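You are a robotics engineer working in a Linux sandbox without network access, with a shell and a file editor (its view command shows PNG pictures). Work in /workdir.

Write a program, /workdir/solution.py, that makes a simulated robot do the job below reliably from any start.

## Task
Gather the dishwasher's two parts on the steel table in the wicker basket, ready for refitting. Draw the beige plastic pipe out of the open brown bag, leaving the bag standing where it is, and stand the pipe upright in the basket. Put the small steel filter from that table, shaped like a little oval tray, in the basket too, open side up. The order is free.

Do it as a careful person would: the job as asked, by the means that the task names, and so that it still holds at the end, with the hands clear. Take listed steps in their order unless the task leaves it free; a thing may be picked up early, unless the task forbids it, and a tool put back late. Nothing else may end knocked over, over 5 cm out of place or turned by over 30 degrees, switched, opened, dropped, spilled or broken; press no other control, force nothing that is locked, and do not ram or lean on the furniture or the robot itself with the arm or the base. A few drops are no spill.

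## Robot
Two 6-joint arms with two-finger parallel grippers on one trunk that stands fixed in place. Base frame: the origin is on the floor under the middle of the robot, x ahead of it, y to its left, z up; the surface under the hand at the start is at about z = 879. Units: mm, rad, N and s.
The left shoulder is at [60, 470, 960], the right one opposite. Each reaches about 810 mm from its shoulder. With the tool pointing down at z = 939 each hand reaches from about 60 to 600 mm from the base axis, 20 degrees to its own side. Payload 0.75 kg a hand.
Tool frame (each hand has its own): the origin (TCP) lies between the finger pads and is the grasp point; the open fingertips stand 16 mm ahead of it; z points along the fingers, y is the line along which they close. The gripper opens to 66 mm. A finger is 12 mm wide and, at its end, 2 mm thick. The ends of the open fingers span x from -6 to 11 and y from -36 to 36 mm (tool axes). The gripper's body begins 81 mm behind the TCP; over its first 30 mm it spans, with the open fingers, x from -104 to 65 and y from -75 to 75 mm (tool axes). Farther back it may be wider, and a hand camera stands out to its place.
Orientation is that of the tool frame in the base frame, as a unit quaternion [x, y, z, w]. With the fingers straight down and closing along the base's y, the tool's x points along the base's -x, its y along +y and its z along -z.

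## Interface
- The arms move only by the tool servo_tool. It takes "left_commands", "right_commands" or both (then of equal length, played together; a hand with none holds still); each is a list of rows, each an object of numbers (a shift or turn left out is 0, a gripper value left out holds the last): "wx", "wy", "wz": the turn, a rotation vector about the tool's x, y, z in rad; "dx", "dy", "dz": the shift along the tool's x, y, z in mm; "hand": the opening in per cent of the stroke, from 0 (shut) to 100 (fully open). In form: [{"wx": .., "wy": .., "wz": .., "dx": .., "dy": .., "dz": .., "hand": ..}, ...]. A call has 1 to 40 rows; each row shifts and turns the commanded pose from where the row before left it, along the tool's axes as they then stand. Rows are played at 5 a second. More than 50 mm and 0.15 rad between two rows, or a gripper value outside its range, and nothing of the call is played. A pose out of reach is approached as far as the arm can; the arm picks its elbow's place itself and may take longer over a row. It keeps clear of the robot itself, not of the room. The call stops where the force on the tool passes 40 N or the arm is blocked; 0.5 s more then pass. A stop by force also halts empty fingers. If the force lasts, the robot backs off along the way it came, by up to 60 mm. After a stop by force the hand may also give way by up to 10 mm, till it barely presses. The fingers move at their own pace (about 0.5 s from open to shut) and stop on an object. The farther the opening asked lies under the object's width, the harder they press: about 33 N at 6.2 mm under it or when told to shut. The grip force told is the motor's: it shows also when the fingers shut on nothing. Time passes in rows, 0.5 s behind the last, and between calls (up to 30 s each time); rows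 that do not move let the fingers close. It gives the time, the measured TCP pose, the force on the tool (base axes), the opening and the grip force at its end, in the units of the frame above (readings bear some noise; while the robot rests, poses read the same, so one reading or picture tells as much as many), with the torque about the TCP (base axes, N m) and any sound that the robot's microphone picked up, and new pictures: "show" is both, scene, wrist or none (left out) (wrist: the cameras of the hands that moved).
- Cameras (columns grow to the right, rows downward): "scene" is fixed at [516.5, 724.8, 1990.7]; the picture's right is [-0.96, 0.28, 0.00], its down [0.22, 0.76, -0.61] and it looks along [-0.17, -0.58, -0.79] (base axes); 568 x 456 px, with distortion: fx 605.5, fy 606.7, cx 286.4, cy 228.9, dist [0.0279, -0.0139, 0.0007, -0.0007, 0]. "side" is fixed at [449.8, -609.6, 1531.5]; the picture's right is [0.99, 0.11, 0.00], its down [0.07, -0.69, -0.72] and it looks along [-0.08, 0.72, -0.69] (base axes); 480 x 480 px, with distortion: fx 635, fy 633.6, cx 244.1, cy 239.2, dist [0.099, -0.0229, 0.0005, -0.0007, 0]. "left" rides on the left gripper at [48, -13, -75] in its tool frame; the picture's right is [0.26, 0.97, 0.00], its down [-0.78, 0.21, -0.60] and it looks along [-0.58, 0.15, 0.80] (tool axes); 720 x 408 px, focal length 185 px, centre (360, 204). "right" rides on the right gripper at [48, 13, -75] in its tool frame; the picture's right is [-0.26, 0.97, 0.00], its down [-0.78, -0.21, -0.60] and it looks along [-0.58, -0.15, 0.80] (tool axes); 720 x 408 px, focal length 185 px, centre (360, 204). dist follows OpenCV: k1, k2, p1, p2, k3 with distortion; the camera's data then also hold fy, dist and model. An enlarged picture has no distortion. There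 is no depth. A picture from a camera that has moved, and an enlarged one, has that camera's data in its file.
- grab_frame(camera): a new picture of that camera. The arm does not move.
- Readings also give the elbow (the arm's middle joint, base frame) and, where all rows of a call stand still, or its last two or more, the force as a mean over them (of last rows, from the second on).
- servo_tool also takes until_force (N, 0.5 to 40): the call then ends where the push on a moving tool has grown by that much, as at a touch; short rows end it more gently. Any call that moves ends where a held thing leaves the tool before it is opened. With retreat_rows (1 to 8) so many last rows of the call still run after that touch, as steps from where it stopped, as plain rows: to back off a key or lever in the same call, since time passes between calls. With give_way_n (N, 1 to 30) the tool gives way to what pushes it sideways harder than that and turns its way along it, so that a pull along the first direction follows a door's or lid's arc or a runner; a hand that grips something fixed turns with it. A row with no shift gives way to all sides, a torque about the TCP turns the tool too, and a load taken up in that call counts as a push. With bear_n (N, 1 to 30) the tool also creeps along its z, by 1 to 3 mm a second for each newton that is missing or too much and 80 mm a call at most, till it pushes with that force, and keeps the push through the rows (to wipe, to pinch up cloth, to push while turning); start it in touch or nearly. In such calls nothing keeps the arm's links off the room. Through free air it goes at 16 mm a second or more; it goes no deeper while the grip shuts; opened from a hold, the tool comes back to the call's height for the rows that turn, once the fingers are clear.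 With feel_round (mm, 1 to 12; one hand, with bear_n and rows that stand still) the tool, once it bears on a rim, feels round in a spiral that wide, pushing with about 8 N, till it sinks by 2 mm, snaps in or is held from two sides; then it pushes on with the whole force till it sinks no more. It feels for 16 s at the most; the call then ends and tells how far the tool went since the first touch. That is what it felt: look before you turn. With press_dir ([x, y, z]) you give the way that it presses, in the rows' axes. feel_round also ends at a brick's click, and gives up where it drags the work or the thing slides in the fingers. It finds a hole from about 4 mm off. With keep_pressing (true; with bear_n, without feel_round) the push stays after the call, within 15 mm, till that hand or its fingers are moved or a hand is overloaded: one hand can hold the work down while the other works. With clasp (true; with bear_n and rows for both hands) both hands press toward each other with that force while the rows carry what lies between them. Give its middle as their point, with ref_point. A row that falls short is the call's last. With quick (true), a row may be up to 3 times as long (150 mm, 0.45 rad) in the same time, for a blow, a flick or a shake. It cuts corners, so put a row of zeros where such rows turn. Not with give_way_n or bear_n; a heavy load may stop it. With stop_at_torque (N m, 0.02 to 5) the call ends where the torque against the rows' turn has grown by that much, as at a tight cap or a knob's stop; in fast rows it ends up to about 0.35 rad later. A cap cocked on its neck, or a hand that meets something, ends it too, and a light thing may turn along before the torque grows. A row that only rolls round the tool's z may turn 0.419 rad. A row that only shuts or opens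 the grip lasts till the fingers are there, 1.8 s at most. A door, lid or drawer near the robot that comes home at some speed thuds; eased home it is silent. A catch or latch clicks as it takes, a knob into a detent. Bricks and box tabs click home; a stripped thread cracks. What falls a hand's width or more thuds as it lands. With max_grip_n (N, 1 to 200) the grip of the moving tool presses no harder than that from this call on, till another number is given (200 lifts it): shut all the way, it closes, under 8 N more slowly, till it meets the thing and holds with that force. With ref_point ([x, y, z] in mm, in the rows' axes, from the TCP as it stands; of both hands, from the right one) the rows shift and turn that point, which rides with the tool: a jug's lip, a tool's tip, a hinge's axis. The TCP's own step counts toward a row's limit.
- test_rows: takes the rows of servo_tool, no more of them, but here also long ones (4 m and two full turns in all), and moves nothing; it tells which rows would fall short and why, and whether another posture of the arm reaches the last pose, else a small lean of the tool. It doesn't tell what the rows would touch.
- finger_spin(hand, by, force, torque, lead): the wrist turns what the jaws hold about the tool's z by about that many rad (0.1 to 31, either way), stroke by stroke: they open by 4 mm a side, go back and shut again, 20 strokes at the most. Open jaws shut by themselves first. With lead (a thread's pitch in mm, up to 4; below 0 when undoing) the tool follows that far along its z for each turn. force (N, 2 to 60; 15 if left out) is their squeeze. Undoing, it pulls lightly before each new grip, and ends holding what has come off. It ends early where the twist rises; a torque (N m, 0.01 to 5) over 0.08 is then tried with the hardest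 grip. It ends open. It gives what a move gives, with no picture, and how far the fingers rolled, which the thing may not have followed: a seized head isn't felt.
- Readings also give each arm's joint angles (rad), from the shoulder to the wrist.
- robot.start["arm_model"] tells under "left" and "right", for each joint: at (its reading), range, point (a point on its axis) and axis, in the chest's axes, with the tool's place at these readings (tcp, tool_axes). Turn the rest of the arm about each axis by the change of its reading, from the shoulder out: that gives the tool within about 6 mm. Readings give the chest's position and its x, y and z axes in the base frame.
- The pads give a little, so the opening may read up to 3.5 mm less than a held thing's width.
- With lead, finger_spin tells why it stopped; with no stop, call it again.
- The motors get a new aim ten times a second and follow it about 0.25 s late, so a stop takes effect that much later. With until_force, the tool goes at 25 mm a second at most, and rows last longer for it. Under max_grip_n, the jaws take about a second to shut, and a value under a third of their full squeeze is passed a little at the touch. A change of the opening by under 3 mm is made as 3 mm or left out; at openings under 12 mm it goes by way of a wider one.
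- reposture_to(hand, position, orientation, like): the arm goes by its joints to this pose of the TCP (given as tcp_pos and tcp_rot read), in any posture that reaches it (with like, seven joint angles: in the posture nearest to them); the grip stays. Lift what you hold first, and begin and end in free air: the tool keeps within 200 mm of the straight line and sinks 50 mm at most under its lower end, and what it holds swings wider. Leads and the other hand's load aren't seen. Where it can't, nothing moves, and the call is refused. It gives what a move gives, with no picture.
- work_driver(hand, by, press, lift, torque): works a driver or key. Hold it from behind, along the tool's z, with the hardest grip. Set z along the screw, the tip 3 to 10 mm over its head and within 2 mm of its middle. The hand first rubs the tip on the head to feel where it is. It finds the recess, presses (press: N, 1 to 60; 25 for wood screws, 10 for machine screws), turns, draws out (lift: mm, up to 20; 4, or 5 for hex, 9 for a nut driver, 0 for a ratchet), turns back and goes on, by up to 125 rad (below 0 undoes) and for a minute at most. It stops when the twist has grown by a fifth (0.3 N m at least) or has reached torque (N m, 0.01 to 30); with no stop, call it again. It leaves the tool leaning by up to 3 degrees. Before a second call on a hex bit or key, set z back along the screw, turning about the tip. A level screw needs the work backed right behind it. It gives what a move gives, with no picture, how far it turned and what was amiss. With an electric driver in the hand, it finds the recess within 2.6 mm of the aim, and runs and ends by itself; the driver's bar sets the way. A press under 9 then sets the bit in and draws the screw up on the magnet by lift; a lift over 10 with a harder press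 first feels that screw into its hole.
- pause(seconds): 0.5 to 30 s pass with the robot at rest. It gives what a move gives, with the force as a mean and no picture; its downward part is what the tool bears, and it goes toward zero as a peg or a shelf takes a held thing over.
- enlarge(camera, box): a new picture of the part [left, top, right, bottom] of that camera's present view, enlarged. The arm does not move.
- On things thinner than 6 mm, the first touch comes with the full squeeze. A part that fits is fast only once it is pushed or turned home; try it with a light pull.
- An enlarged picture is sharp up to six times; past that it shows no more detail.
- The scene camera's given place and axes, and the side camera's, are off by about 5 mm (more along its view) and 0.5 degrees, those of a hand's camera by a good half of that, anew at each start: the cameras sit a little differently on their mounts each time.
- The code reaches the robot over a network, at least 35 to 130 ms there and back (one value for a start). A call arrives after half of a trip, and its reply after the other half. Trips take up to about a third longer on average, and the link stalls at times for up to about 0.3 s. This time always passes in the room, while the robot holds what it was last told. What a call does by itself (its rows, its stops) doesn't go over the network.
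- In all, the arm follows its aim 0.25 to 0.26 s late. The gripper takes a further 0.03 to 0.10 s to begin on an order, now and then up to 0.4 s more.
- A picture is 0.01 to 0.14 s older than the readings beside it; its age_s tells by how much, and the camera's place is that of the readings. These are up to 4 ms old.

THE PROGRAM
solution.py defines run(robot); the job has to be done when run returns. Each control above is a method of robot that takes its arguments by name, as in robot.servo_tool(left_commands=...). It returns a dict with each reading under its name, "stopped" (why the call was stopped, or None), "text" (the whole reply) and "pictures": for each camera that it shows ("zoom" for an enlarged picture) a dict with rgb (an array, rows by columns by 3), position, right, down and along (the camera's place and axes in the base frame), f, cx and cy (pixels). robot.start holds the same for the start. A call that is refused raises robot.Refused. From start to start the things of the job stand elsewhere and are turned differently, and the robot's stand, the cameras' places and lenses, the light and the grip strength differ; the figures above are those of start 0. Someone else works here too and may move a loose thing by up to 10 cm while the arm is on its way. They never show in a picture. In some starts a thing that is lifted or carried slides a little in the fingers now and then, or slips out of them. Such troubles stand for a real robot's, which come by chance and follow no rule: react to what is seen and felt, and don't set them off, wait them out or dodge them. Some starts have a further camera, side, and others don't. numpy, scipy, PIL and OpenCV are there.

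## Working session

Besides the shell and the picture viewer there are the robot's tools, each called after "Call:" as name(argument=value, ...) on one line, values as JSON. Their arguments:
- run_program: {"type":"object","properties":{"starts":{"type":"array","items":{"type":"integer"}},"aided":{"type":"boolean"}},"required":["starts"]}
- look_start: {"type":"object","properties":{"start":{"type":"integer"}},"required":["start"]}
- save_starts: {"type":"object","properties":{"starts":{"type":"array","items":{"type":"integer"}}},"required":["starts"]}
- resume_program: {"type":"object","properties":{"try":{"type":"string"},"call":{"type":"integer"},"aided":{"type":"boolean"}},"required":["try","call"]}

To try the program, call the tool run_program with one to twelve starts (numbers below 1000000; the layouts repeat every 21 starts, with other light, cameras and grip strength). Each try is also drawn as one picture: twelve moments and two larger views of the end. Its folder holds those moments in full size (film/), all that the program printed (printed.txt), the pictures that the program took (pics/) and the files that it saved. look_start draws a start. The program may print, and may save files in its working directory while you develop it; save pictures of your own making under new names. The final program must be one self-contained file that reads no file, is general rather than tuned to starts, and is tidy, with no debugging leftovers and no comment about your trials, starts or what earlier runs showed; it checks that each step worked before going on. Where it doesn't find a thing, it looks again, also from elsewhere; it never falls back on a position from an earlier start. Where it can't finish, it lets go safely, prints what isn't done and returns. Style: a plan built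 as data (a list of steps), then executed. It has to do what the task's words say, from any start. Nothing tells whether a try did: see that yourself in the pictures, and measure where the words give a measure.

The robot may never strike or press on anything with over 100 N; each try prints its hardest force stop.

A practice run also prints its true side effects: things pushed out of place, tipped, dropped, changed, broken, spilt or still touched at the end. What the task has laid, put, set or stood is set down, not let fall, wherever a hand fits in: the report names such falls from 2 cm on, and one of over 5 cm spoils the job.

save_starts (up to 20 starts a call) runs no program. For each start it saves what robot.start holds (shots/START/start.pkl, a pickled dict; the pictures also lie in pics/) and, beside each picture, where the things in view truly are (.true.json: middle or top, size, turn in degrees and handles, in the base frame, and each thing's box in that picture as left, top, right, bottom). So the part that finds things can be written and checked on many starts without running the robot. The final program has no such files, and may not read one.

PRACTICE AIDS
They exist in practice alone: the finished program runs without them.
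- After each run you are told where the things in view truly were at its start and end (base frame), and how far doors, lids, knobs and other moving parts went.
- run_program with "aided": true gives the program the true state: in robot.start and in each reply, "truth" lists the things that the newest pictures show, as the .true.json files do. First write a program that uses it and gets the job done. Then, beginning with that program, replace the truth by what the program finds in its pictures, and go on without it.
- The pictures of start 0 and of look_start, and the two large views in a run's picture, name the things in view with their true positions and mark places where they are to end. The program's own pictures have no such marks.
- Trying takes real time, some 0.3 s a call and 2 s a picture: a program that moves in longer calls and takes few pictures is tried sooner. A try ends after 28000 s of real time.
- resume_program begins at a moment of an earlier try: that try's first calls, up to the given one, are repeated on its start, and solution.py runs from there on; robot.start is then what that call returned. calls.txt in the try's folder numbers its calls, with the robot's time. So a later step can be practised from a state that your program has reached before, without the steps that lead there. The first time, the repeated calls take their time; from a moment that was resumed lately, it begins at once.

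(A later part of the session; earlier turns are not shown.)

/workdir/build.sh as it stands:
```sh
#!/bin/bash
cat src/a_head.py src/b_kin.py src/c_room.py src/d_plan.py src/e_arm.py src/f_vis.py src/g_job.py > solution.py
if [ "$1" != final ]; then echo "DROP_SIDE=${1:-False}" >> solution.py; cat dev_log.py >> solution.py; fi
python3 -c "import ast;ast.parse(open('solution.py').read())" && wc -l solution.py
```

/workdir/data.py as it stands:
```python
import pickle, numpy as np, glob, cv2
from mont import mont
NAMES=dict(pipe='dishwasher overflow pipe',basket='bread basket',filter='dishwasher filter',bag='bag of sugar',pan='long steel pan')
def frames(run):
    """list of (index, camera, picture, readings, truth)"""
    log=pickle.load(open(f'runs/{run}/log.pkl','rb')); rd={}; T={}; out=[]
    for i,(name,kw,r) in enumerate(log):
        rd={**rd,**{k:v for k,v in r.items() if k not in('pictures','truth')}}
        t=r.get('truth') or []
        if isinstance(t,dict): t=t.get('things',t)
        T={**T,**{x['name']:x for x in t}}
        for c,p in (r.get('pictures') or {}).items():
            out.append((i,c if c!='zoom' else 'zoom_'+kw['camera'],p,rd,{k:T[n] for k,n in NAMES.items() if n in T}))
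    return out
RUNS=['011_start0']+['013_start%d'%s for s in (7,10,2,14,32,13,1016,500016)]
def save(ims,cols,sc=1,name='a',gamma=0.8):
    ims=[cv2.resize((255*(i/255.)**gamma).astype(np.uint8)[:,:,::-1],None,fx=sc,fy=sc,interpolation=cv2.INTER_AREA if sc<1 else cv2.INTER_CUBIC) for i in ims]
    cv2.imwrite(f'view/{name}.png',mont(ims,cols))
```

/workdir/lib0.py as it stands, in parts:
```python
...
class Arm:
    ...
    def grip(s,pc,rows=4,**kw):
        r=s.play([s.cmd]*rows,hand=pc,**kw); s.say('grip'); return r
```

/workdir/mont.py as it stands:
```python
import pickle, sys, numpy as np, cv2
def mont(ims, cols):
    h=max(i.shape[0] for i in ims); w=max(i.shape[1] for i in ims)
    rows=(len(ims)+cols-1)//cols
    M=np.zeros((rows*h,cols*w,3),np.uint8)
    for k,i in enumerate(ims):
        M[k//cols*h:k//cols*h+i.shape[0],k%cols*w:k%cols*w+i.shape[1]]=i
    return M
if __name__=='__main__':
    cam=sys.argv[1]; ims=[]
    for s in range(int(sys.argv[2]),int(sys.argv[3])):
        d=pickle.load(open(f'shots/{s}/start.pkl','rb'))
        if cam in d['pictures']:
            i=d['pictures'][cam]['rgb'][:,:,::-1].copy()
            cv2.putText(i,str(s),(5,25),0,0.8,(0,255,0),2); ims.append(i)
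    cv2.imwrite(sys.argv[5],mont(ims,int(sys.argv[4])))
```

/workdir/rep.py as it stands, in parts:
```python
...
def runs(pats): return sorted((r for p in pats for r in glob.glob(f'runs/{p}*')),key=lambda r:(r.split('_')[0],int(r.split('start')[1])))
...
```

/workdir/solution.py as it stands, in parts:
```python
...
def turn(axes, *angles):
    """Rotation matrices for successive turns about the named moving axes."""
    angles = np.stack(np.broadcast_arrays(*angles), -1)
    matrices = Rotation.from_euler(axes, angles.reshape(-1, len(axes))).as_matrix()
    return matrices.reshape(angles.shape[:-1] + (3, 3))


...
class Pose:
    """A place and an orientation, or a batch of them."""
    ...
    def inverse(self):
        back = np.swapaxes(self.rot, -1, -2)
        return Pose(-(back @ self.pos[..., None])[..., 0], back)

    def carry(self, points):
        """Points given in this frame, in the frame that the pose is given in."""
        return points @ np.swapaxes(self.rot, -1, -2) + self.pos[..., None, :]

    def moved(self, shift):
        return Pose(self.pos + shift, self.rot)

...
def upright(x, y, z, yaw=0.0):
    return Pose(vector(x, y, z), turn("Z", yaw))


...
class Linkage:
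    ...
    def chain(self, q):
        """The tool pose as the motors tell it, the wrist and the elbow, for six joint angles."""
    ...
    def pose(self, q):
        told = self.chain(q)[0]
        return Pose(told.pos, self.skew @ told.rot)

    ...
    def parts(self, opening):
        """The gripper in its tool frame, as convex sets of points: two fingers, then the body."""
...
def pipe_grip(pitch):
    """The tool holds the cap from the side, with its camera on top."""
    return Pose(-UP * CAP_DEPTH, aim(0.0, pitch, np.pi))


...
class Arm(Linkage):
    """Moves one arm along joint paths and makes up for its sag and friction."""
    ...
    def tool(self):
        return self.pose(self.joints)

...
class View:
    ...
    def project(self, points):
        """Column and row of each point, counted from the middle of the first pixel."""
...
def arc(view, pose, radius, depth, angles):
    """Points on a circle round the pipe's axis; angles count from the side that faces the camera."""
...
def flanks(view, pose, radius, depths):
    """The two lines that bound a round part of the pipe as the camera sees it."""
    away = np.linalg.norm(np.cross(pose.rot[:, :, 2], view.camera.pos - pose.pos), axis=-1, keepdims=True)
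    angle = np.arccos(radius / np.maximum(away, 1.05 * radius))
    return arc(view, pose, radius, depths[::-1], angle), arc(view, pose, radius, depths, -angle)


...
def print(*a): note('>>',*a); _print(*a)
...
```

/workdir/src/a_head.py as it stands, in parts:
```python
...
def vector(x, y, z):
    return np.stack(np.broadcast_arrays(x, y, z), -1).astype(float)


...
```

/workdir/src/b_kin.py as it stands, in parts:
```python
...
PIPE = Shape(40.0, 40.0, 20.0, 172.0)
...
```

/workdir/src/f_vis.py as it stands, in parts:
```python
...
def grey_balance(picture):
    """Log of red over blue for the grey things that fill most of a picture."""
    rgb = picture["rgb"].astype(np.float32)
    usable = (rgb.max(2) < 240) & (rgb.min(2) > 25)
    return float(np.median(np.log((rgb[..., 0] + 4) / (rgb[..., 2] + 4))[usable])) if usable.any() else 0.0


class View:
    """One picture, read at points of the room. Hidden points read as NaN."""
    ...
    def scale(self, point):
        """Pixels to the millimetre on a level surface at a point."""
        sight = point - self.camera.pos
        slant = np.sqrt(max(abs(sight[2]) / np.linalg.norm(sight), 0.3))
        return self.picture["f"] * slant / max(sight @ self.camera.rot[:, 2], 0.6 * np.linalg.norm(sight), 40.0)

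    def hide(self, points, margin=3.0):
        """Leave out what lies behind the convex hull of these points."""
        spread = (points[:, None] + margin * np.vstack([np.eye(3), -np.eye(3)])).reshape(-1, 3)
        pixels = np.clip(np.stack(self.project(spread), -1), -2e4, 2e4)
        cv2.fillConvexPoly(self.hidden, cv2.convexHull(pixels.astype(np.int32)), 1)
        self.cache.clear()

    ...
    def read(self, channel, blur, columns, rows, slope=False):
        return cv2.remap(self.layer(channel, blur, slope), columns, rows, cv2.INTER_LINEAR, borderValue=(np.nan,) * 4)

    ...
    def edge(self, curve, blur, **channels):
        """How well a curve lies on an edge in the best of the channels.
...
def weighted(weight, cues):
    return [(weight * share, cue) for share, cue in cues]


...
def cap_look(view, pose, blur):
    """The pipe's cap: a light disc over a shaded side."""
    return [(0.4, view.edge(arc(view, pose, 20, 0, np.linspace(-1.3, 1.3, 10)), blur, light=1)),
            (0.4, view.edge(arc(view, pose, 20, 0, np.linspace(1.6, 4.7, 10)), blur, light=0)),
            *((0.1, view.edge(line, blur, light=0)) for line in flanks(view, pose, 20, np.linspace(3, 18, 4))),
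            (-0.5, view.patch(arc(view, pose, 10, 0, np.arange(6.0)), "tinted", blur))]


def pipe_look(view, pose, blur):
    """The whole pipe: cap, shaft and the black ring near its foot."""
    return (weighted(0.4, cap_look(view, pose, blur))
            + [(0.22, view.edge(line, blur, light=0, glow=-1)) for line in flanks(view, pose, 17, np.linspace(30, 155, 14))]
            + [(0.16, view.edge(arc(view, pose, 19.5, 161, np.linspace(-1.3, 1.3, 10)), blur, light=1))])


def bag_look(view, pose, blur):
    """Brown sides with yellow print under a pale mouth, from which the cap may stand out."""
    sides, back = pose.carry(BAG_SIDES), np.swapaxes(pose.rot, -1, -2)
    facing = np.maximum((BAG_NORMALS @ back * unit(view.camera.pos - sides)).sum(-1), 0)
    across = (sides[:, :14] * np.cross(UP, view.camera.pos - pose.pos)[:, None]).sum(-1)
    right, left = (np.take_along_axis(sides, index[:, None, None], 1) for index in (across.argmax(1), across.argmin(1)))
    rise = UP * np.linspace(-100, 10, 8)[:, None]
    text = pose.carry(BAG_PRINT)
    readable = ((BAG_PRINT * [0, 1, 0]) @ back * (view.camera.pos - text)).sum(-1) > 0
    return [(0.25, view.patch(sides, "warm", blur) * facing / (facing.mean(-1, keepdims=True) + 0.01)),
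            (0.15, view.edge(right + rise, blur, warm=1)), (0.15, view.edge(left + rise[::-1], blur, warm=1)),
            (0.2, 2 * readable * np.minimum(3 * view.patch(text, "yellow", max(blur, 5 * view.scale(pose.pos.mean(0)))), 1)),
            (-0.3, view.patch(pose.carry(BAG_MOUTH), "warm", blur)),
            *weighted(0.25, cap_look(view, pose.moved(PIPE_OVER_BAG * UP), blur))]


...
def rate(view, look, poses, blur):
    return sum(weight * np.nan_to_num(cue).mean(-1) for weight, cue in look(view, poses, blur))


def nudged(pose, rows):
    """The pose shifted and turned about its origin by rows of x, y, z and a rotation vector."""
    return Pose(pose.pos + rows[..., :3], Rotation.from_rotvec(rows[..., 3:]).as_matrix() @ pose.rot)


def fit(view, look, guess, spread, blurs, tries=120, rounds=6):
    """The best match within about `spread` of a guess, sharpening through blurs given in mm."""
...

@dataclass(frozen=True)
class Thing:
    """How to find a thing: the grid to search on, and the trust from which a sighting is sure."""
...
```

```bash
cd /workdir && mkdir -p old/src_v2 && cp src/* old/src_v2/ && python3 - <<'EOF'
import re
def sub(path,a,b):
    s=open(path).read(); assert s.count(a)==1,(path,a,s.count(a)); open(path,'w').write(s.replace(a,b))
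sub('src/f_vis.py','''@dataclass(frozen=True)
class Thing:''','''def held_pipe(view, tool, grip):
    """The pipe between the fingers, where it may have slid and swung since it was held by that grip."""
    def poses(fore, slide, swing):
        return tool @ Pose(np.zeros(3), turn("Y", swing)) @ grip.inverse() @ upright(fore, 0.0, slide)

    rows = np.mgrid[-9:10:3, -24:13:3, -6:7].reshape(3, -1).T * [1, 1, 0.08]
    scores = rate(view, pipe_look, poses(*rows.T), 2.5 * view.scale(tool.pos))
    return max((fit(view, pipe_look, poses(*row), [2, 2, 2, 0.04, 0.04, 0], [1.6, 0.7], 90, 5)
                for row in rows[np.argsort(-scores)[:4]]), key=lambda seen: seen.trust)


@dataclass(frozen=True)
class Thing:''')
EOF
./build.sh final; cat > t_held.py <<'EOF'
import pickle,sys,numpy as np,importlib.util,time,cv2
from data import NAMES,frames,save
from rep import runs
spec=importlib.util.spec_from_file_location('S','solution.py'); S=importlib.util.module_from_spec(spec); sys.modules['S']=S; spec.loader.exec_module(S)
np.set_printoptions(precision=1,suppress=True,linewidth=200)
rng=np.random.default_rng(1); ims=[]
for run in runs(sys.argv[1:]):
    marks=pickle.load(open(run+'/marks.pkl','rb')); cams={m[0][0]:S.Pose(m[4],m[5]) for m in marks if m[0]}
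    F=frames(run[5:]); grey=S.grey_balance([p for i,c,p,rd,T in F if c=='right'][0]); out=[]
    for i,c,p,rd,T in F:
        if c!='right' or i==0 or not 25<rd['right_width']<42 or i not in cams: continue
        arm=S.Arm(None,'right',rd); v=S.View(p,grey,6.); mount=arm.chain(arm.joints)[0].inverse()@v.camera
        v.camera=cams[i]; tool=cams[i]@mount.inverse()
        for part in arm.parts(round(arm.opening))[:3]: v.hide(tool.carry(part))
        pitch=np.arcsin(-tool.rot[2,2]); R=[]
        for k in range(3):
            g=S.pipe_grip(pitch+(k>0)*rng.uniform(-.3,.3)); g=g.moved((k>0)*np.array([rng.uniform(-4,4),0,rng.uniform(-12,3)]))
            t0=time.time(); s=S.held_pipe(v,tool,g); R.append(s)
        print(run[5:],i,'true tilt',T['pipe']['tilt'],'|',*['m%.2f s%.2f tilt %.1f %s |'%(s.match,s.share,np.degrees(s.pose.tilt),(s.pose.pos-tool.pos)) for s in R],'%.2fs'%(time.time()-t0))
EOF
python3 t_held.py 014 015 016 | cut -c1-200
```

```text
1252 solution.py
014_start0 48 true tilt 1 | m0.70 s0.74 tilt 1.0 [-0.1 -0.2 10. ] | m0.67 s0.87 tilt 31.9 [ 8.3 -2.3 -4. ] | m0.66 s0.87 tilt 31.9 [ 8.  -2.4 -3.1] | 0.31s
014_start0 51 true tilt 3 | m0.68 s0.76 tilt 1.7 [ 0.1  0.8 10.4] | m0.68 s0.76 tilt 1.6 [ 0.1  0.8 10.1] | m0.68 s0.76 tilt 1.5 [-0.3  0.6 10.5] | 0.32s
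015_start1 60 true tilt 1 | m0.47 s0.81 tilt 7.2 [8.7 2.4 7.4] | m0.66 s0.79 tilt 1.0 [ 1.4  3.7 10.6] | m0.52 s0.84 tilt 27.1 [-10.7   1.9  12.4] | 0.31s
015_start1 63 true tilt 1 | m0.71 s0.79 tilt 0.3 [-1.   4.3 10. ] | m0.71 s0.79 tilt 0.6 [-1.7  3.8 10.9] | m0.69 s0.83 tilt 36.5 [7.  4.  3.7] | 0.19s
015_start2 49 true tilt 1 | m0.73 s0.76 tilt 1.2 [ 1.  -1.2 10.3] | m0.72 s0.74 tilt 0.9 [ 1.6 -0.7  9.5] | m0.73 s0.76 tilt 1.1 [ 0.9 -1.  10.2] | 0.37s
015_start2 54 true tilt 1 | m0.61 s0.79 tilt 0.7 [ 3.  -0.7  7.7] | m0.62 s0.76 tilt 1.3 [1.4 0.1 8.7] | m0.62 s0.77 tilt 0.9 [ 2.5 -1.2  8.5] | 0.33s
015_start3 63 true tilt 0 | m0.62 s0.77 tilt 3.6 [ 3.1 -0.7 11. ] | m0.66 s0.89 tilt 34.0 [10.8 -2.3 -1.3] | m0.75 s0.74 tilt 0.8 [ 2.  -1.5 11.9] | 0.34s
015_start3 67 true tilt 1 | m0.60 s0.76 tilt 1.6 [ 2.5 -0.2 11.1] | m0.61 s0.76 tilt 2.0 [ 1.9 -0.2 11.6] | m0.66 s0.89 tilt 34.4 [10.3  2.3 -1.5] | 0.42s
015_start4 65 true tilt 1 | m0.66 s0.86 tilt 30.5 [ 5.8 -3.5 -1.4] | m0.68 s0.74 tilt 1.3 [ 0.3 -2.6 10.1] | m0.67 s0.86 tilt 30.6 [ 6.1 -3.7 -1.5] | 0.32s
015_start4 68 true tilt 1 | m0.70 s0.86 tilt 29.8 [ 5.9 -0.5 -0.7] | m0.68 s0.87 tilt 29.9 [ 6.  -0.4 -1.1] | m0.57 s0.74 tilt 1.0 [ 0.6 -1.9 10.4] | 0.19s
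015_start5 49 true tilt 1 | m0.57 s0.71 tilt 4.5 [-2.8 -2.6 13.8] | m0.51 s0.73 tilt 8.3 [ 3.8 -3.8 10.5] | m0.57 s0.71 tilt 4.9 [-3.2 -2.5 14.1] | 0.24s
015_start5 55 true tilt 2 | m0.67 s0.73 tilt 1.0 [ 1.2 -1.5 10.8] | m0.70 s0.87 tilt 31.4 [ 9.6  2.2 -3.9] | m0.67 s0.74 tilt 0.7 [ 1.3 -1.9 10.6] | 0.19s
015_start6 53 true tilt 2 | m0.69 s0.87 tilt 31.6 [-0.1  0.3 -1.8] | m0.73 s0.74 tilt 2.6 [-6.   2.6  9.7] | m0.67 s0.86 tilt 32.6 [ 2.5 -1.8 -4.8] | 0.22s
015_start6 58 true tilt 2 | m0.72 s0.80 tilt 22.9 [-9.4 -5.1  0.5] | m0.70 s0.82 tilt 23.1 [-8.  -5.1 -1.4] | m0.71 s0.81 tilt 22.9 [-8.6 -5.  -0.6] | 0.17s
015_start7 53 true tilt 1 | m0.67 s0.74 tilt 1.0 [ 0.3  0.5 12. ] | m0.66 s0.74 tilt 1.1 [ 0.2  0.1 12.3] | m0.67 s0.73 tilt 0.9 [ 0.2  0.2 12. ] | 0.35s
015_start7 58 true tilt 1 | m0.64 s0.74 tilt 0.4 [ 2.3  0.5 11.3] | m0.67 s0.74 tilt 0.6 [ 1.8 -0.3 11.5] | m0.68 s0.74 tilt 0.7 [ 1.9 -0.5 11.7] | 0.34s
015_start8 53 true tilt 1 | m0.71 s0.80 tilt 26.8 [ 3.1 -4.8 -2.1] | m0.71 s0.80 tilt 26.7 [ 3.3 -4.8 -1.9] | m0.72 s0.80 tilt 26.8 [ 2.8 -4.8 -1.1] | 0.36s
015_start8 56 true tilt 2 | m0.76 s0.80 tilt 25.7 [ 5.2 -3.2 -0.4] | m0.63 s0.70 tilt 1.0 [ 0.9 -2.9  9.3] | m0.75 s0.80 tilt 25.8 [ 4.9 -2.9 -0.3] | 0.33s
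015_start9 61 true tilt 2 | m0.72 s0.82 tilt 26.5 [ 9.2  1.3 -7.5] | m0.56 s0.80 tilt 22.2 [-11.9  -0.4  15.4] | m0.63 s0.78 tilt 1.1 [1.1 2.7 8.7] | 0.33s
015_start9 67 true tilt 18 | m0.36 s0.83 tilt 12.2 [ 6.1  9.4 13.6] | m0.36 s0.85 tilt 12.2 [ 6.3 10.  12.9] | m0.38 s0.80 tilt 14.2 [ 3.9  8.3 15.6] | 0.45s
015_start9 72 true tilt 18 | m0.37 s0.82 tilt 11.0 [ 5.9  9.5 15. ] | m0.38 s0.82 tilt 10.9 [ 5.5  9.4 15.2] | m0.59 s0.92 tilt 47.6 [11.1  3.7  5.7] | 0.43s
015_start9 78 true tilt 17 | m0.35 s0.88 tilt 10.2 [ 6.1 10.5 13. ] | m0.40 s0.80 tilt 12.6 [ 5.1  8.9 15. ] | m0.36 s0.84 tilt 13.1 [ 5.3  9.8 14.4] | 0.32s
015_start9 81 true tilt 17 | m0.37 s0.83 tilt 11.9 [ 5.9 10.6 14.9] | m0.40 s0.76 tilt 0.1 [-5.2 -3.6 26.2] | m0.40 s0.76 tilt 0.2 [-5.  -3.5 25.9] | 0.38s
015_start9 85 true tilt 17 | m0.33 s0.82 tilt 14.4 [-7.7 -5.7 22.8] | m0.33 s0.82 tilt 14.7 [-8.5 -5.  22.5] | m0.49 s0.85 tilt 32.3 [6.7 5.6 3.7] | 0.35s
015_start9 89 true tilt 18 | m0.56 s0.73 tilt 14.7 [ 2.1  9.  13.7] | m0.58 s0.70 tilt 14.9 [ 1.7  8.3 14.3] | m0.41 s0.77 tilt 4.0 [-5.7 -2.5 21.7] | 0.32s
015_start9 93 true tilt 17 | m0.40 s0.83 tilt 12.4 [ 4.7  9.  14. ] | m0.50 s0.64 tilt 13.1 [ 3.   7.8 16.1] | m0.39 s0.82 tilt 12.1 [ 4.1  9.6 13.5] | 0.34s
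015_start9 97 true tilt 16 | m0.45 s0.73 tilt 10.1 [ 3.8  8.2 22.4] | m0.42 s0.83 tilt 36.9 [-12.8  -7.   -2.6] | m0.39 s0.83 tilt 8.4 [ 1.5  7.  26.2] | 0.25s
015_start9 100 true tilt 17 | m0.46 s0.69 tilt 13.1 [ 3.8  8.1 16.2] | m0.45 s0.72 tilt 11.5 [ 3.2  8.4 16.2] | m0.48 s0.85 tilt 33.1 [4.5 4.  5.5] | 0.37s
015_start9 104 true tilt 17 | m0.40 s0.69 tilt 11.7 [ 5.1  8.4 21.2] | m0.35 s0.78 tilt 0.6 [-6.4 -4.3 30.4] | m0.30 s0.87 tilt 6.5 [ 2.5  8.  24.2] | 0.31s
015_start9 108 true tilt 17 | m0.45 s0.76 tilt 11.8 [ 3.8  8.6 15.6] | m0.51 s0.68 tilt 12.9 [ 2.8  7.5 17.3] | m0.57 s0.60 tilt 13.0 [ 2.5  7.3 17.4] | 0.33s
015_start10 50 true tilt 1 | m0.49 s0.71 tilt 4.4 [ 7.6 -0.6  6. ] | m0.49 s0.71 tilt 4.7 [ 7.5 -0.6  6.2] | m0.52 s0.68 tilt 6.5 [-13.9  -4.5  14.4] | 0.43s
015_start10 54 true tilt 1 | m0.59 s0.71 tilt 0.7 [ 2.4 -0.3  8.3] | m0.59 s0.71 tilt 0.5 [ 2.2 -0.3  8.4] | m0.60 s0.71 tilt 0.2 [ 1.3 -0.8  8.9] | 0.34s
016_start11 53 true tilt 1 | m0.71 s0.86 tilt 28.7 [ 4.6 -2.7 -2.3] | m0.55 s0.76 tilt 5.0 [-2.7  2.3 13.7] | m0.71 s0.86 tilt 28.7 [ 4.3 -2.8 -1.8] | 0.21s
016_start11 56 true tilt 1 | m0.71 s0.85 tilt 28.6 [ 4.8  0.3 -0.1] | m0.62 s0.77 tilt 1.8 [-0.7  0.2 10.1] | m0.72 s0.84 tilt 28.8 [ 5.7  0.4 -1.4] | 0.33s
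016_start12 93 true tilt 2 | m0.71 s0.71 tilt 1.4 [ 0.1 -1.1 10.4] | m0.70 s0.73 tilt 1.3 [ 0.1 -0.7 10.2] | m0.71 s0.71 tilt 1.4 [-0.5 -1.1 10.9] | 0.28s
016_start12 96 true tilt 1 | m0.59 s0.74 tilt 1.2 [-0.5 -0.1  9.7] | m0.59 s0.74 tilt 1.3 [-0.6  0.1 10. ] | m0.59 s0.74 tilt 1.1 [-0.5 -0.1  9.9] | 0.36s
016_start13 54 true tilt 1 | m0.58 s0.71 tilt 0.4 [ 0.6 -0.6  8.1] | m0.59 s0.73 tilt 1.1 [-1.   1.1  9.6] | m0.59 s0.73 tilt 1.1 [-1.2  1.2  9.5] | 0.30s
016_start13 57 true tilt 2 | m0.59 s0.76 tilt 2.8 [-2.1  0.6  8.6] | m0.59 s0.74 tilt 2.6 [-2.1  0.4  8.5] | m0.68 s0.80 tilt 38.4 [ 8.9  1.4 -2.1] | 0.20s
016_start14 46 true tilt 1 | m0.55 s0.72 tilt 2.5 [ 3.4 -2.4  8.3] | m0.63 s0.71 tilt 0.9 [ 2.1 -2.6  9.3] | m0.54 s0.72 tilt 2.6 [ 3.4 -2.3  8.5] | 0.34s
016_start14 49 true tilt 1 | m0.56 s0.73 tilt 0.9 [5.6 0.1 9.6] | m0.65 s0.71 tilt 1.7 [ 1.  -1.7 11.5] | m0.63 s0.71 tilt 1.5 [ 1.2 -2.5 11.4] | 0.32s
016_start15 68 true tilt 1 | m0.64 s0.86 tilt 29.7 [ 4.5 -2.5 -0.6] | m0.66 s0.86 tilt 29.8 [ 5.6 -4.  -2.5] | m0.64 s0.75 tilt 1.0 [-0.7 -2.5  9.8] | 0.34s
016_start15 71 true tilt 2 | m0.70 s0.86 tilt 28.7 [ 6.9  0.3 -2.8] | m0.61 s0.75 tilt 1.2 [ 1.4 -1.5  8.5] | m0.62 s0.75 tilt 1.0 [ 1.7 -1.6  8.3] | 0.43s
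016_start16 52 true tilt 0 | m0.72 s0.74 tilt 0.8 [-0.7 -1.4 10. ] | m0.63 s0.87 tilt 33.5 [ 9.2 -5.6 -5.2] | m0.72 s0.74 tilt 0.8 [-0.7 -1.5 10.1] | 0.15s
016_start16 55 true tilt 5 | m0.62 s0.72 tilt 3.7 [ 2.6 -0.7  7.9] | m0.54 s0.75 tilt 5.1 [6. 1. 6.] | m0.71 s0.82 tilt 29.7 [ 4.8 -2.4  4.7] | 0.15s
016_start17 49 true tilt 0 | m0.68 s0.87 tilt 30.6 [ 6.7 -3.4 -1.7] | m0.64 s0.79 tilt 0.9 [-0.2 -1.5 11.2] | m0.69 s0.85 tilt 31.6 [ 6.5 -4.1 -1.9] | 0.28s
016_start17 52 true tilt 1 | m0.65 s0.86 tilt 31.4 [ 8.7  0.  -1.4] | m0.63 s0.77 tilt 1.6 [ 1.1 -1.  11.4] | m0.63 s0.77 tilt 1.7 [ 0.7 -1.  11.9] | 0.41s
016_start18 62 true tilt 2 | m0.59 s0.78 tilt 8.2 [-4.8  2.7 16.2] | m0.69 s0.85 tilt 36.3 [ 7.4 -0.2  3.8] | m0.68 s0.85 tilt 36.3 [ 6.5 -0.3  5. ] | 0.39s
016_start18 66 true tilt 1 | m0.62 s0.79 tilt 2.8 [-1.3  2.9 10.7] | m0.62 s0.79 tilt 2.8 [-1.   3.  10.5] | m0.62 s0.79 tilt 2.8 [-1.1  3.2 10.5] | 0.41s
016_start19 69 true tilt 1 | m0.66 s0.78 tilt 0.1 [ 2.2  0.7 10.3] | m0.67 s0.76 tilt 0.2 [ 2.4  1.  10. ] | m0.66 s0.78 tilt 0.2 [ 2.3  0.8 10.2] | 0.32s
016_start19 72 true tilt 2 | m0.66 s0.79 tilt 1.2 [ 0.4  3.2 10.3] | m0.66 s0.85 tilt 34.7 [3.1 1.2 9.4] | m0.65 s0.79 tilt 1.0 [ 0.   3.2 10.9] | 0.32s
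016_start20 53 true tilt 1 | m0.64 s0.87 tilt 30.3 [ 7.8 -5.1 -4.2] | m0.68 s0.89 tilt 30.3 [ 7.1 -4.8 -2.8] | m0.69 s0.87 tilt 30.2 [ 6.  -4.4 -1.1] | 0.32s
016_start20 56 true tilt 2 | m0.68 s0.89 tilt 28.6 [ 7.7  0.7 -3.5] | m0.59 s0.73 tilt 0.8 [ 2.3 -0.9  7.5] | m0.68 s0.89 tilt 29.1 [ 8.1  0.1 -3.9] | 0.31s
```

```bash
cd /workdir && python3 - <<'EOF'
import re
s=open('src/f_vis.py').read()
a=s.index('def held_pipe'); b=s.index('@dataclass(frozen=True)\nclass Thing')
s=s[:a]+'''def held_pipe(view, guess):
    """The pipe between the fingers, where it may have slid and swung a little: first its cap, then its lean."""
    seen = max((fit(view, cap_look, guess @ upright(0.0, 0.0, slide), [4, 4, 5, 0, 0, 0], [2.5, 1.0], 60, 5)
                for slide in (-16.0, -8.0, 0.0, 8.0)), key=lambda seen: seen.trust)
    leans = np.c_[np.zeros((225, 3)), vector(*np.mgrid[-7:8, -7:8].reshape(2, -1) * 0.05, 0.0)]
    scores = rate(view, pipe_look, nudged(seen.pose, leans), 2.0 * view.scale(guess.pos)) - np.square(leans).sum(1)
    return max((fit(view, pipe_look, nudged(seen.pose, lean), [2.5, 2.5, 2.5, 0.04, 0.04, 0], [1.6, 0.7])
                for lean in (leans[scores.argmax()], np.zeros(6))), key=lambda seen: seen.trust)


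'''+s[b:]
open('src/f_vis.py','w').write(s)
s=open('t_held.py').read()
s=s.replace("g=S.pipe_grip(pitch+(k>0)*rng.uniform(-.3,.3)); g=g.moved((k>0)*np.array([rng.uniform(-4,4),0,rng.uniform(-12,3)]))","g=S.pipe_grip(pitch+(k>0)*rng.uniform(-.15,.15)); g=g.moved((k>0)*np.array([rng.uniform(-4,4),0,rng.uniform(-15,3)]))").replace("S.held_pipe(v,tool,g)","S.held_pipe(v,tool@g.inverse())")
s=s.replace("""        print(run[5:],i""","""        if min(s.match for s in R)<.55 or max(abs(np.degrees(s.pose.tilt)-T['pipe']['tilt']) for s in R)>2.5: print(run[5:],i""")
open('t_held.py','w').write(s)
EOF
./build.sh final; python3 t_held.py 014 015 016 | cut -c1-200
```

```text
1251 solution.py
015_start2 49 true tilt 1 | m0.72 s0.78 tilt 1.0 [ 1.7 -0.5  9.8] | m0.52 s0.71 tilt 8.1 [-7.8 -3.1 18.1] | m0.73 s0.76 tilt 1.3 [ 1.4 -0.9  9.7] | 0.33s
015_start2 54 true tilt 1 | m0.63 s0.76 tilt 1.2 [1.1 0.  8.9] | m0.48 s0.76 tilt 2.9 [-4.3 -2.1 14.1] | m0.60 s0.77 tilt 1.0 [ 2.1 -1.3  8.8] | 0.25s
015_start3 63 true tilt 0 | m0.76 s0.74 tilt 1.0 [ 1.5 -2.  13.1] | m0.62 s0.77 tilt 3.8 [ 3.2 -0.7 10.8] | m0.61 s0.73 tilt 8.4 [-4.7 -1.3 19.6] | 0.18s
015_start3 67 true tilt 1 | m0.61 s0.76 tilt 1.7 [ 2.2 -0.3 12. ] | m0.48 s0.74 tilt 2.2 [-0.7 -1.2 14.5] | m0.61 s0.76 tilt 1.8 [ 2.6 -0.2 11.2] | 0.16s
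015_start4 65 true tilt 1 | m0.70 s0.74 tilt 1.5 [-0.2 -2.4 10.6] | m0.52 s0.74 tilt 12.2 [-9.5  0.3 22.4] | m0.69 s0.74 tilt 1.4 [-0.4 -2.3 10.8] | 0.35s
015_start4 68 true tilt 1 | m0.57 s0.74 tilt 1.0 [ 0.1 -1.9 10.9] | m0.57 s0.74 tilt 1.2 [ 0.2 -2.2 10.7] | m0.46 s0.74 tilt 3.1 [-2.5 -2.2 14.5] | 0.47s
015_start5 49 true tilt 1 | m0.75 s0.72 tilt 1.3 [-0.3 -3.5 10.8] | m0.58 s0.71 tilt 5.1 [-2.9 -2.9 14. ] | m0.58 s0.71 tilt 5.0 [-3.2 -2.8 14.3] | 0.16s
015_start6 53 true tilt 2 | m0.72 s0.75 tilt 2.8 [-6.2  2.4  9.8] | m0.39 s0.86 tilt 5.6 [ 3.7  3.  -9.6] | m0.71 s0.77 tilt 2.5 [-5.5  3.1  9.1] | 0.21s
015_start6 58 true tilt 2 | m0.68 s0.84 tilt 21.9 [-10.2  -4.8   0.8] | m0.69 s0.84 tilt 22.5 [-9.9 -4.9  0.7] | m0.61 s0.77 tilt 3.2 [-10.4  -3.2   4.9] | 0.17s
015_start8 53 true tilt 1 | m0.65 s0.71 tilt 1.4 [-1.2 -2.9  9.2] | m0.64 s0.71 tilt 1.4 [-0.9 -3.1  8.7] | m0.67 s0.86 tilt 26.0 [ 2.1 -2.6 -0.1] | 0.16s
015_start8 56 true tilt 2 | m0.65 s0.69 tilt 1.0 [ 0.7 -3.1  9.9] | m0.64 s0.70 tilt 0.9 [ 0.4 -3.2 10.2] | m0.69 s0.86 tilt 24.8 [ 2.8 -1.5  1.7] | 0.31s
015_start9 67 true tilt 18 | m0.38 s0.84 tilt 12.6 [ 4.3  9.3 14.3] | m0.43 s0.72 tilt 10.7 [ 0.3  6.8 21.5] | m0.43 s0.73 tilt 11.0 [ 0.9  7.4 19.9] | 0.26s
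015_start9 72 true tilt 18 | m0.57 s0.60 tilt 13.5 [ 3.3  7.8 18.4] | m0.62 s0.95 tilt 34.3 [ 8.7 11.5 14.7] | m0.62 s0.95 tilt 34.4 [11.  13.2 10.7] | 0.17s
015_start9 78 true tilt 17 | m0.35 s0.88 tilt 10.1 [ 5.9 10.9 12.2] | m0.38 s0.74 tilt 9.9 [-0.5  6.6 23. ] | m0.42 s0.76 tilt 12.5 [ 4.7  9.3 15. ] | 0.36s
015_start9 81 true tilt 17 | m0.40 s0.83 tilt 11.3 [ 4.7 10.  16.1] | m0.40 s0.84 tilt 11.4 [ 4.1  9.8 16.7] | m0.61 s0.95 tilt 34.7 [ 9.6 13.1 13.1] | 0.36s
015_start9 85 true tilt 17 | m0.47 s0.82 tilt 13.3 [ 2.6  9.2 16.4] | m0.66 s0.59 tilt 15.4 [ 0.6  7.4 19.5] | m0.63 s0.95 tilt 34.0 [ 8.3 12.4 12.8] | 0.35s
015_start9 89 true tilt 18 | m0.64 s0.67 tilt 15.2 [ 1.7  8.6 14.3] | m0.63 s0.67 tilt 15.0 [ 1.7  8.6 14.4] | m0.74 s0.59 tilt 16.3 [-0.   7.6 16.1] | 0.22s
015_start9 93 true tilt 17 | m0.54 s0.65 tilt 12.7 [ 2.3  8.3 15.8] | m0.33 s0.88 tilt 10.2 [ 7.  10.9 10.5] | m0.29 s0.86 tilt 4.1 [ 3.2  9.  18. ] | 0.18s
015_start9 97 true tilt 16 | m0.75 s0.56 tilt 14.6 [ 1.   6.3 25.4] | m0.59 s0.95 tilt 34.5 [ 0.2  5.6 32.6] | m0.32 s0.88 tilt 8.6 [ 7.9 11.2 17.1] | 0.23s
015_start9 100 true tilt 17 | m0.26 s0.88 tilt 4.1 [ 6.1 10.  16.2] | m0.22 s0.90 tilt 9.2 [14.5 14.6  4.8] | m0.62 s0.59 tilt 14.1 [ 2.1  7.6 18. ] | 0.27s
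015_start9 104 true tilt 17 | m0.58 s0.58 tilt 13.6 [ 2.6  7.4 23.2] | m0.24 s0.91 tilt 7.3 [13.  13.8 11.8] | m0.32 s0.88 tilt 9.0 [ 6.4 10.8 17.7] | 0.21s
015_start9 108 true tilt 17 | m0.44 s0.78 tilt 11.9 [ 3.8  8.7 15.5] | m0.62 s0.95 tilt 34.2 [ 8.2 11.1 13.7] | m0.63 s0.95 tilt 34.2 [ 8.1 11.1 13.6] | 0.43s
015_start10 50 true tilt 1 | m0.61 s0.68 tilt 1.5 [ 1.1 -2.5 10.1] | m0.50 s0.69 tilt 4.2 [ 7.6 -0.9  6.5] | m0.49 s0.71 tilt 4.4 [ 7.4 -0.6  6.2] | 0.17s
015_start10 54 true tilt 1 | m0.61 s0.71 tilt 0.3 [ 1.3 -0.7  9.1] | m0.60 s0.71 tilt 0.5 [ 1.8 -0.8  8.8] | m0.41 s0.75 tilt 6.1 [9.8 5.3 3.2] | 0.16s
016_start11 53 true tilt 1 | m0.61 s0.79 tilt 1.6 [0.  0.9 9.2] | m0.35 s0.81 tilt 12.5 [13.4 -4.4  2.4] | m0.61 s0.79 tilt 1.5 [0.  0.9 9. ] | 0.40s
016_start12 93 true tilt 2 | m0.70 s0.73 tilt 1.4 [ 0.  -0.8 10.3] | m0.57 s0.65 tilt 8.3 [-5.6 -1.6 17.1] | m0.71 s0.71 tilt 1.4 [-0.3 -1.2 10.6] | 0.21s
016_start12 96 true tilt 1 | m0.59 s0.74 tilt 1.3 [-0.6  0.   9.8] | m0.48 s0.63 tilt 5.5 [-4.3 -2.4 14.9] | m0.57 s0.74 tilt 1.7 [-1.4 -0.1 10.9] | 0.22s
016_start13 54 true tilt 1 | m0.58 s0.73 tilt 0.9 [-0.8  1.2  9.3] | m0.46 s0.78 tilt 2.4 [ 8.7 -0.9  3.9] | m0.50 s0.71 tilt 3.5 [-4.4  1.2 13.1] | 0.22s
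016_start14 46 true tilt 1 | m0.73 s0.71 tilt 1.2 [ 0.7 -3.2 10.5] | m0.69 s0.71 tilt 1.1 [ 1.5 -2.8  9.8] | m0.55 s0.68 tilt 9.1 [-6.1 -2.1 16.9] | 0.16s
016_start14 49 true tilt 1 | m0.66 s0.73 tilt 1.6 [ 1.1 -2.4 11.7] | m0.50 s0.71 tilt 2.5 [-1.3 -3.8 13.8] | m0.64 s0.71 tilt 1.4 [ 1.  -2.  11.4] | 0.20s
016_start15 68 true tilt 1 | m0.65 s0.75 tilt 1.1 [-0.  -2.8  8.8] | m0.65 s0.76 tilt 1.2 [-0.6 -3.   9.3] | m0.45 s0.74 tilt 6.3 [-3.8 -2.6 13.3] | 0.16s
016_start16 52 true tilt 0 | m0.72 s0.74 tilt 0.7 [-0.6 -1.6 10.2] | m0.72 s0.74 tilt 0.7 [-0.3 -1.5  9.7] | m0.47 s0.73 tilt 6.2 [-5.9 -1.  16.2] | 0.16s
016_start16 55 true tilt 5 | m0.65 s0.71 tilt 3.7 [ 2.2 -1.9  9. ] | m0.65 s0.71 tilt 3.5 [ 2.  -1.7  9.2] | m0.69 s0.87 tilt 29.2 [ 7.6  3.5 -5.4] | 0.23s
016_start18 66 true tilt 1 | m0.62 s0.79 tilt 2.8 [-1.3  3.1 10.3] | m0.62 s0.79 tilt 2.9 [-1.4  3.  10.8] | m0.46 s0.79 tilt 0.9 [-3.4  1.9 13.1] | 0.18s
016_start19 69 true tilt 1 | m0.67 s0.78 tilt 0.1 [ 2.4  0.8 10.4] | m0.66 s0.78 tilt 0.4 [ 2.   0.9 10.6] | m0.54 s0.78 tilt 5.2 [-1.9  2.  14.9] | 0.16s
016_start19 72 true tilt 2 | m0.66 s0.79 tilt 1.2 [ 0.6  3.4 10.1] | m0.66 s0.79 tilt 1.4 [ 0.6  3.4 10. ] | m0.65 s0.90 tilt 31.8 [ 5.6  7.1 -0.3] | 0.17s
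016_start20 56 true tilt 2 | m0.59 s0.75 tilt 0.8 [ 2.1 -1.2  8.3] | m0.59 s0.75 tilt 0.8 [ 2.2 -1.1  8.3] | m0.66 s0.87 tilt 28.6 [ 5.  -0.3  1.9] | 0.16s
```

```bash
cd /workdir && cat > t_held2.py <<'EOF'
import pickle,sys,numpy as np,importlib.util,time,cv2
from data import NAMES,frames,save
spec=importlib.util.spec_from_file_location('S','solution.py'); S=importlib.util.module_from_spec(spec); sys.modules['S']=S; spec.loader.exec_module(S)
def heldviews(run,which=None):
    marks=pickle.load(open('runs/'+run+'/marks.pkl','rb')); cams={m[0][0]:S.Pose(m[4],m[5]) for m in marks if m[0]}
    F=frames(run); grey=S.grey_balance([p for i,c,p,rd,T in F if c=='right'][0])
    for i,c,p,rd,T in F:
        if c!='right' or i==0 or not 25<rd['right_width']<42 or i not in cams or (which and i not in which): continue
        arm=S.Arm(None,'right',rd); v=S.View(p,grey,6.); mount=arm.chain(arm.joints)[0].inverse()@v.camera
        v.camera=cams[i]; tool=cams[i]@mount.inverse()
        for part in arm.parts(round(arm.opening))[:3]: v.hide(tool.carry(part))
        yield i,v,tool,T
def draw(v,poses,box=(260,100,480,350),k=2.6):
    im=v.picture['rgb'].copy(); im[v.hidden>0,2]=np.minimum(im[v.hidden>0,2].astype(int)+25,255)
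    im=cv2.resize(im[box[1]:box[3],box[0]:box[2]],None,fx=k,fy=k,interpolation=cv2.INTER_CUBIC)
    for pose,col in zip(poses,[(0,255,0),(255,0,0),(0,255,255)]):
        P=S.Pose(pose.pos[None],pose.rot[None])
        L=[S.arc(v,P,20,0,np.linspace(0,6.28,24)),*S.flanks(v,P,20,np.linspace(3,18,4)),*S.flanks(v,P,17,np.linspace(30,155,14)),S.arc(v,P,19.5,161,np.linspace(-1.3,1.3,10))]
        for l in L:
            for x,y in zip(*v.project(l[0])): cv2.circle(im,(int(k*(x+.5-box[0])),int(k*(y+.5-box[1]))),1,col,-1)
    return im
if __name__=='__main__':
    ims=[]
    for run,w in (('015_start6',58),('015_start8',53),('015_start5',49),('016_start11',56),('015_start9',89),('015_start10',50)):
        for i,v,tool,T in heldviews(run,[w]):
            g=tool@S.pipe_grip(np.arcsin(-tool.rot[2,2])).inverse()
            ims.append(draw(v,[S.held_pipe(v,g).pose,S.held_pipe(v,g.moved(np.array([0,0,-12.]))).pose]))
    save(ims,3)
EOF
python3 t_held2.py
```

```text
(no output)
```

View /workdir/view/a.png

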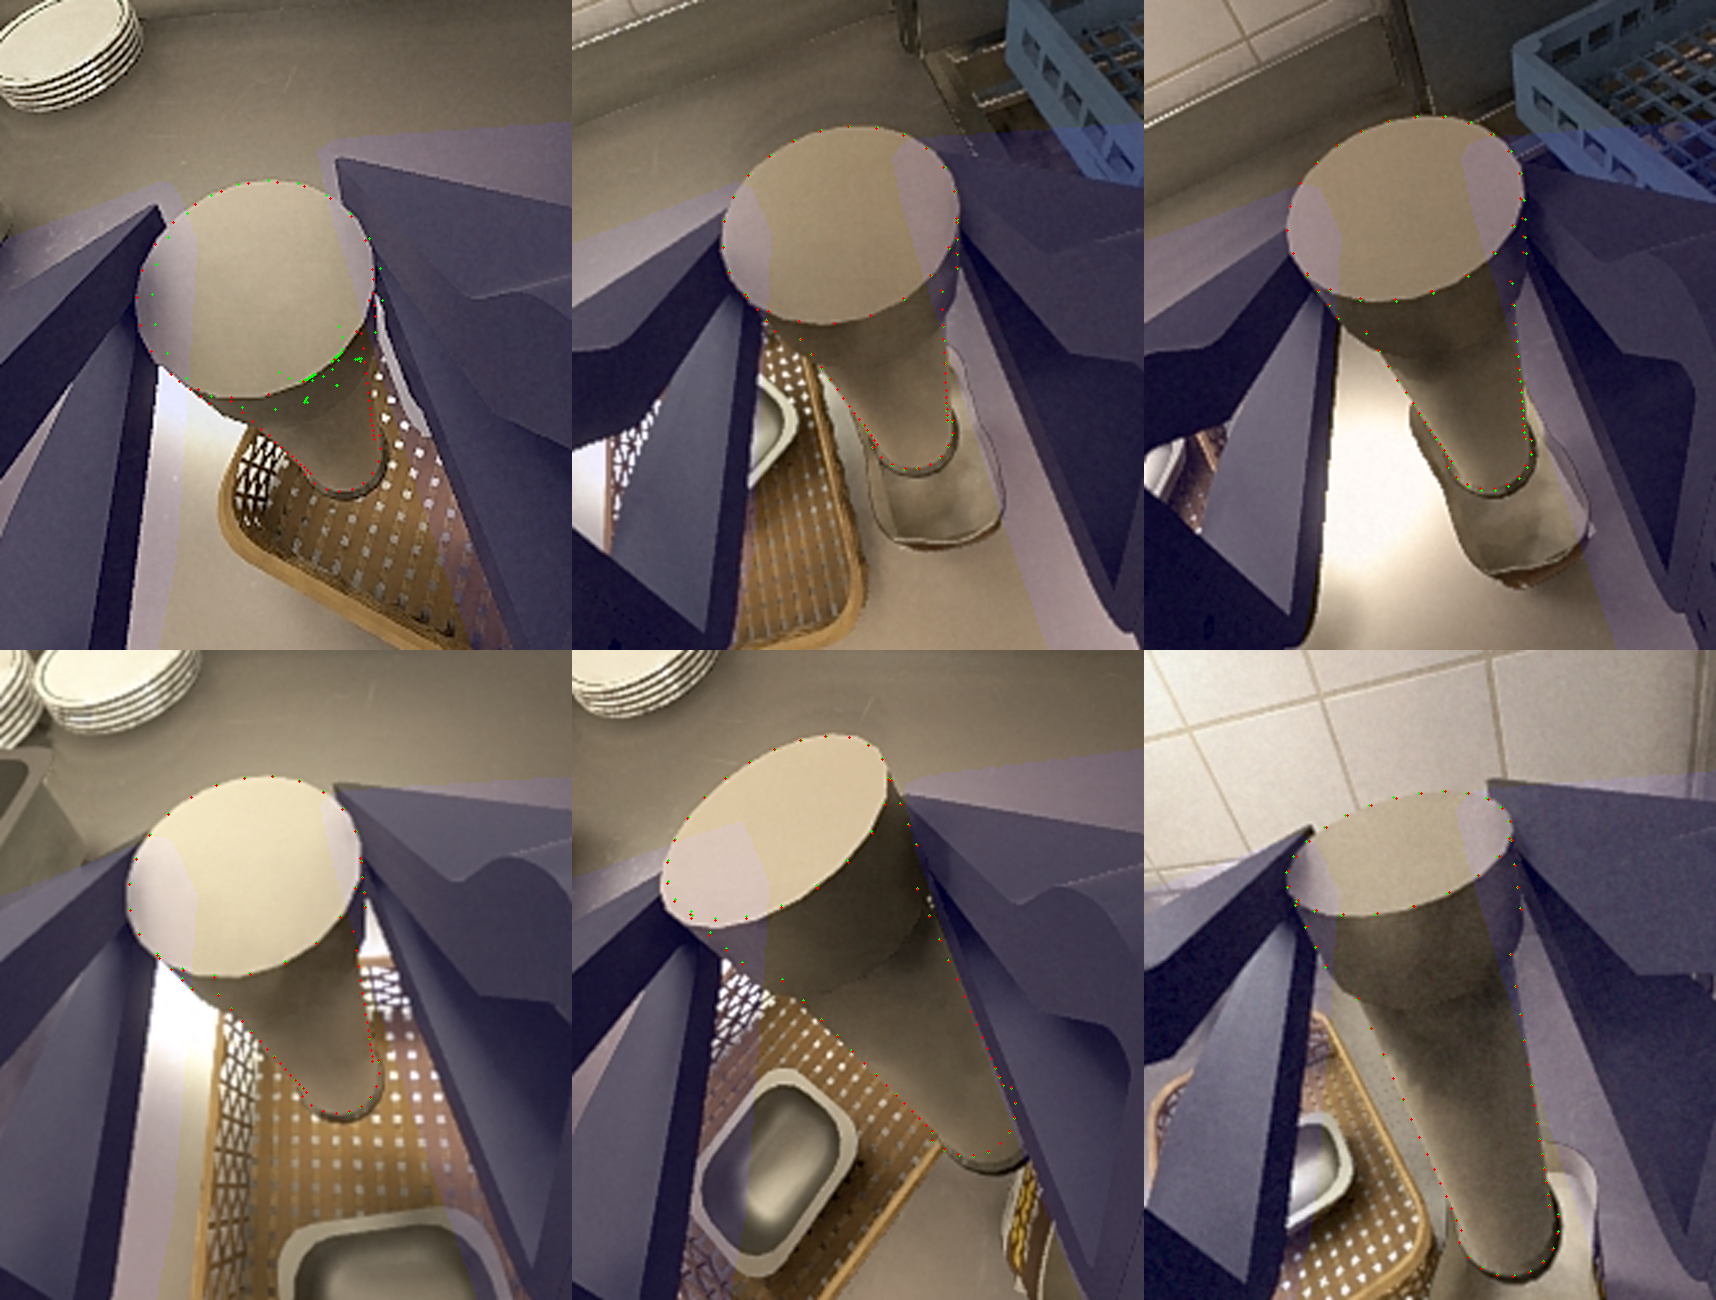

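```bash
cd /workdir && python3 - <<'EOF'
s=open('src/f_vis.py').read()
a=s.index('def pipe_look'); b=s.index('def bag_look')
s=s[:a]+'''def past_cap(view, pose, points):
    """1 for points of the pipe that its own cap does not hide, else NaN."""
    eye, local = (view.camera.pos - pose.pos)[:, None] @ pose.rot, (points - pose.pos[:, None]) @ pose.rot
    crossing = eye + (local - eye) * eye[..., 2:] / (eye - local)[..., 2:]
    return np.where(np.linalg.norm(crossing, axis=-1) > PIPE.corner + 2, 1.0, np.nan)


def pipe_look(view, pose, blur):
    """The whole pipe: cap, shaft and the black ring near its foot."""
    shaft = flanks(view, pose, 17, np.linspace(30, 155, 14))
    ring = arc(view, pose, 19.5, 161, np.linspace(-1.3, 1.3, 10))
    return [*weighted(0.4, cap_look(view, pose, blur)),
            *((0.22, view.edge(line, blur, light=0, glow=-1) * past_cap(view, pose, line)) for line in shaft),
            (0.16, view.edge(ring, blur, light=1) * past_cap(view, pose, ring))]


'''+s[b:]
s=s.replace("[4, 4, 5, 0, 0, 0], [2.5, 1.0], 60, 5)","[4, 4, 5, 0.06, 0.06, 0], [2.5, 1.0], 90, 5)").replace("    leans = np.c_","    cap = Pose(seen.pose.pos, guess.rot)\n    leans = np.c_").replace("nudged(seen.pose, lean","nudged(cap, lean")
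open('src/f_vis.py','w').write(s)
s=open('t_held.py').read()
s=s.replace("        for part in arm.parts(round(arm.opening))[:3]: v.hide(tool.carry(part))\n","")
open('t_held.py','w').write(s)
EOF
./build.sh final; python3 t_held.py 014 015 016 | cut -c1-200
```

```text
1261 solution.py
015_start4 68 true tilt 1 | m0.64 s1.00 tilt 1.2 [ 0.  -2.1 11. ] | m0.64 s1.00 tilt 1.1 [ 0.1 -2.1 10.8] | m0.53 s1.00 tilt 2.8 [-0.5 -2.1 11.9] | 0.38s
015_start9 72 true tilt 18 | m0.65 s1.00 tilt 16.7 [-0.   5.8 22. ] | m0.65 s1.00 tilt 16.7 [-0.3  5.3 22.7] | m0.24 s1.00 tilt 4.3 [-0.   8.3 26. ] | 0.17s
015_start9 78 true tilt 17 | m0.55 s1.00 tilt 13.8 [ 0.6  7.2 19.3] | m0.55 s1.00 tilt 15.2 [ 0.2  6.6 20.1] | m0.55 s1.00 tilt 15.3 [ 0.4  7.  19.6] | 0.18s
015_start9 93 true tilt 17 | m0.56 s1.00 tilt 13.5 [ 0.6  7.5 17.4] | m0.56 s1.00 tilt 13.5 [ 0.6  7.7 17.4] | m0.56 s1.00 tilt 13.3 [ 0.4  7.2 18. ] | 0.18s
015_start9 108 true tilt 17 | m0.57 s1.00 tilt 13.7 [ 0.6  7.  18.9] | m0.57 s1.00 tilt 13.4 [ 0.4  6.9 19.4] | m0.26 s1.00 tilt 7.4 [-0.5  6.6 27.9] | 0.25s
016_start11 53 true tilt 1 | m0.64 s1.00 tilt 1.6 [0.2 1.1 9.7] | m0.50 s1.00 tilt 8.4 [-1.8  1.9 12.4] | m0.64 s1.00 tilt 1.6 [0.  1.2 9.6] | 0.18s
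016_start13 54 true tilt 1 | m0.61 s1.00 tilt 1.1 [-1.   1.3  9.6] | m0.47 s1.00 tilt 8.3 [-1.   1.9  9.7] | m0.48 s1.00 tilt 11.8 [-2.7  1.1  9.5] | 0.20s
016_start19 69 true tilt 1 | m0.68 s1.00 tilt 0.5 [ 1.7  1.5 10.7] | m0.69 s1.00 tilt 0.4 [ 1.9  1.5 10.4] | m0.51 s1.00 tilt 7.8 [ 0.4  1.6 11.3] | 0.19s
```

```bash
cd /workdir && python3 - <<'EOF'
s=open('src/f_vis.py').read()
a=s.index('def held_pipe'); b=s.index('@dataclass(frozen=True)\nclass Thing')
s=s[:a]+'''def held_pipe(view, guess):
    """The pipe between the fingers, where it may have slid and swung a little: first its cap, then its lean."""
    seen = max((fit(view, cap_look, guess @ upright(0.0, 0.0, slide), [4, 4, 5, 0.07, 0.07, 0], [2.5, 1.2, 0.7])
                for slide in (-16.0, -8.0, 0.0, 8.0)), key=lambda seen: seen.trust)
    leans = np.c_[np.zeros((289, 3)), vector(*np.mgrid[-8:9, -8:9].reshape(2, -1) * 0.03, 0.0)]
    scores = rate(view, pipe_look, nudged(seen.pose, leans), 1.2 * view.scale(guess.pos))
    starts = [guess, *(nudged(seen.pose, lean) for lean in leans[np.argsort(-scores)[:3]])]
    return max((fit(view, pipe_look, start, [1.5, 1.5, 1.5, 0.025, 0.025, 0], [1.2, 0.7]) for start in starts),
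               key=lambda seen: seen.trust)


'''+s[b:]
open('src/f_vis.py','w').write(s)
EOF
./build.sh final; python3 t_held.py 014 015 016 | cut -c1-200
```

```text
1261 solution.py
015_start9 93 true tilt 17 | m0.56 s1.00 tilt 13.5 [ 0.5  7.6 17.8] | m0.56 s1.00 tilt 13.4 [ 0.4  7.3 18. ] | m0.56 s1.00 tilt 13.5 [ 0.5  7.3 17.8] | 0.37s
```

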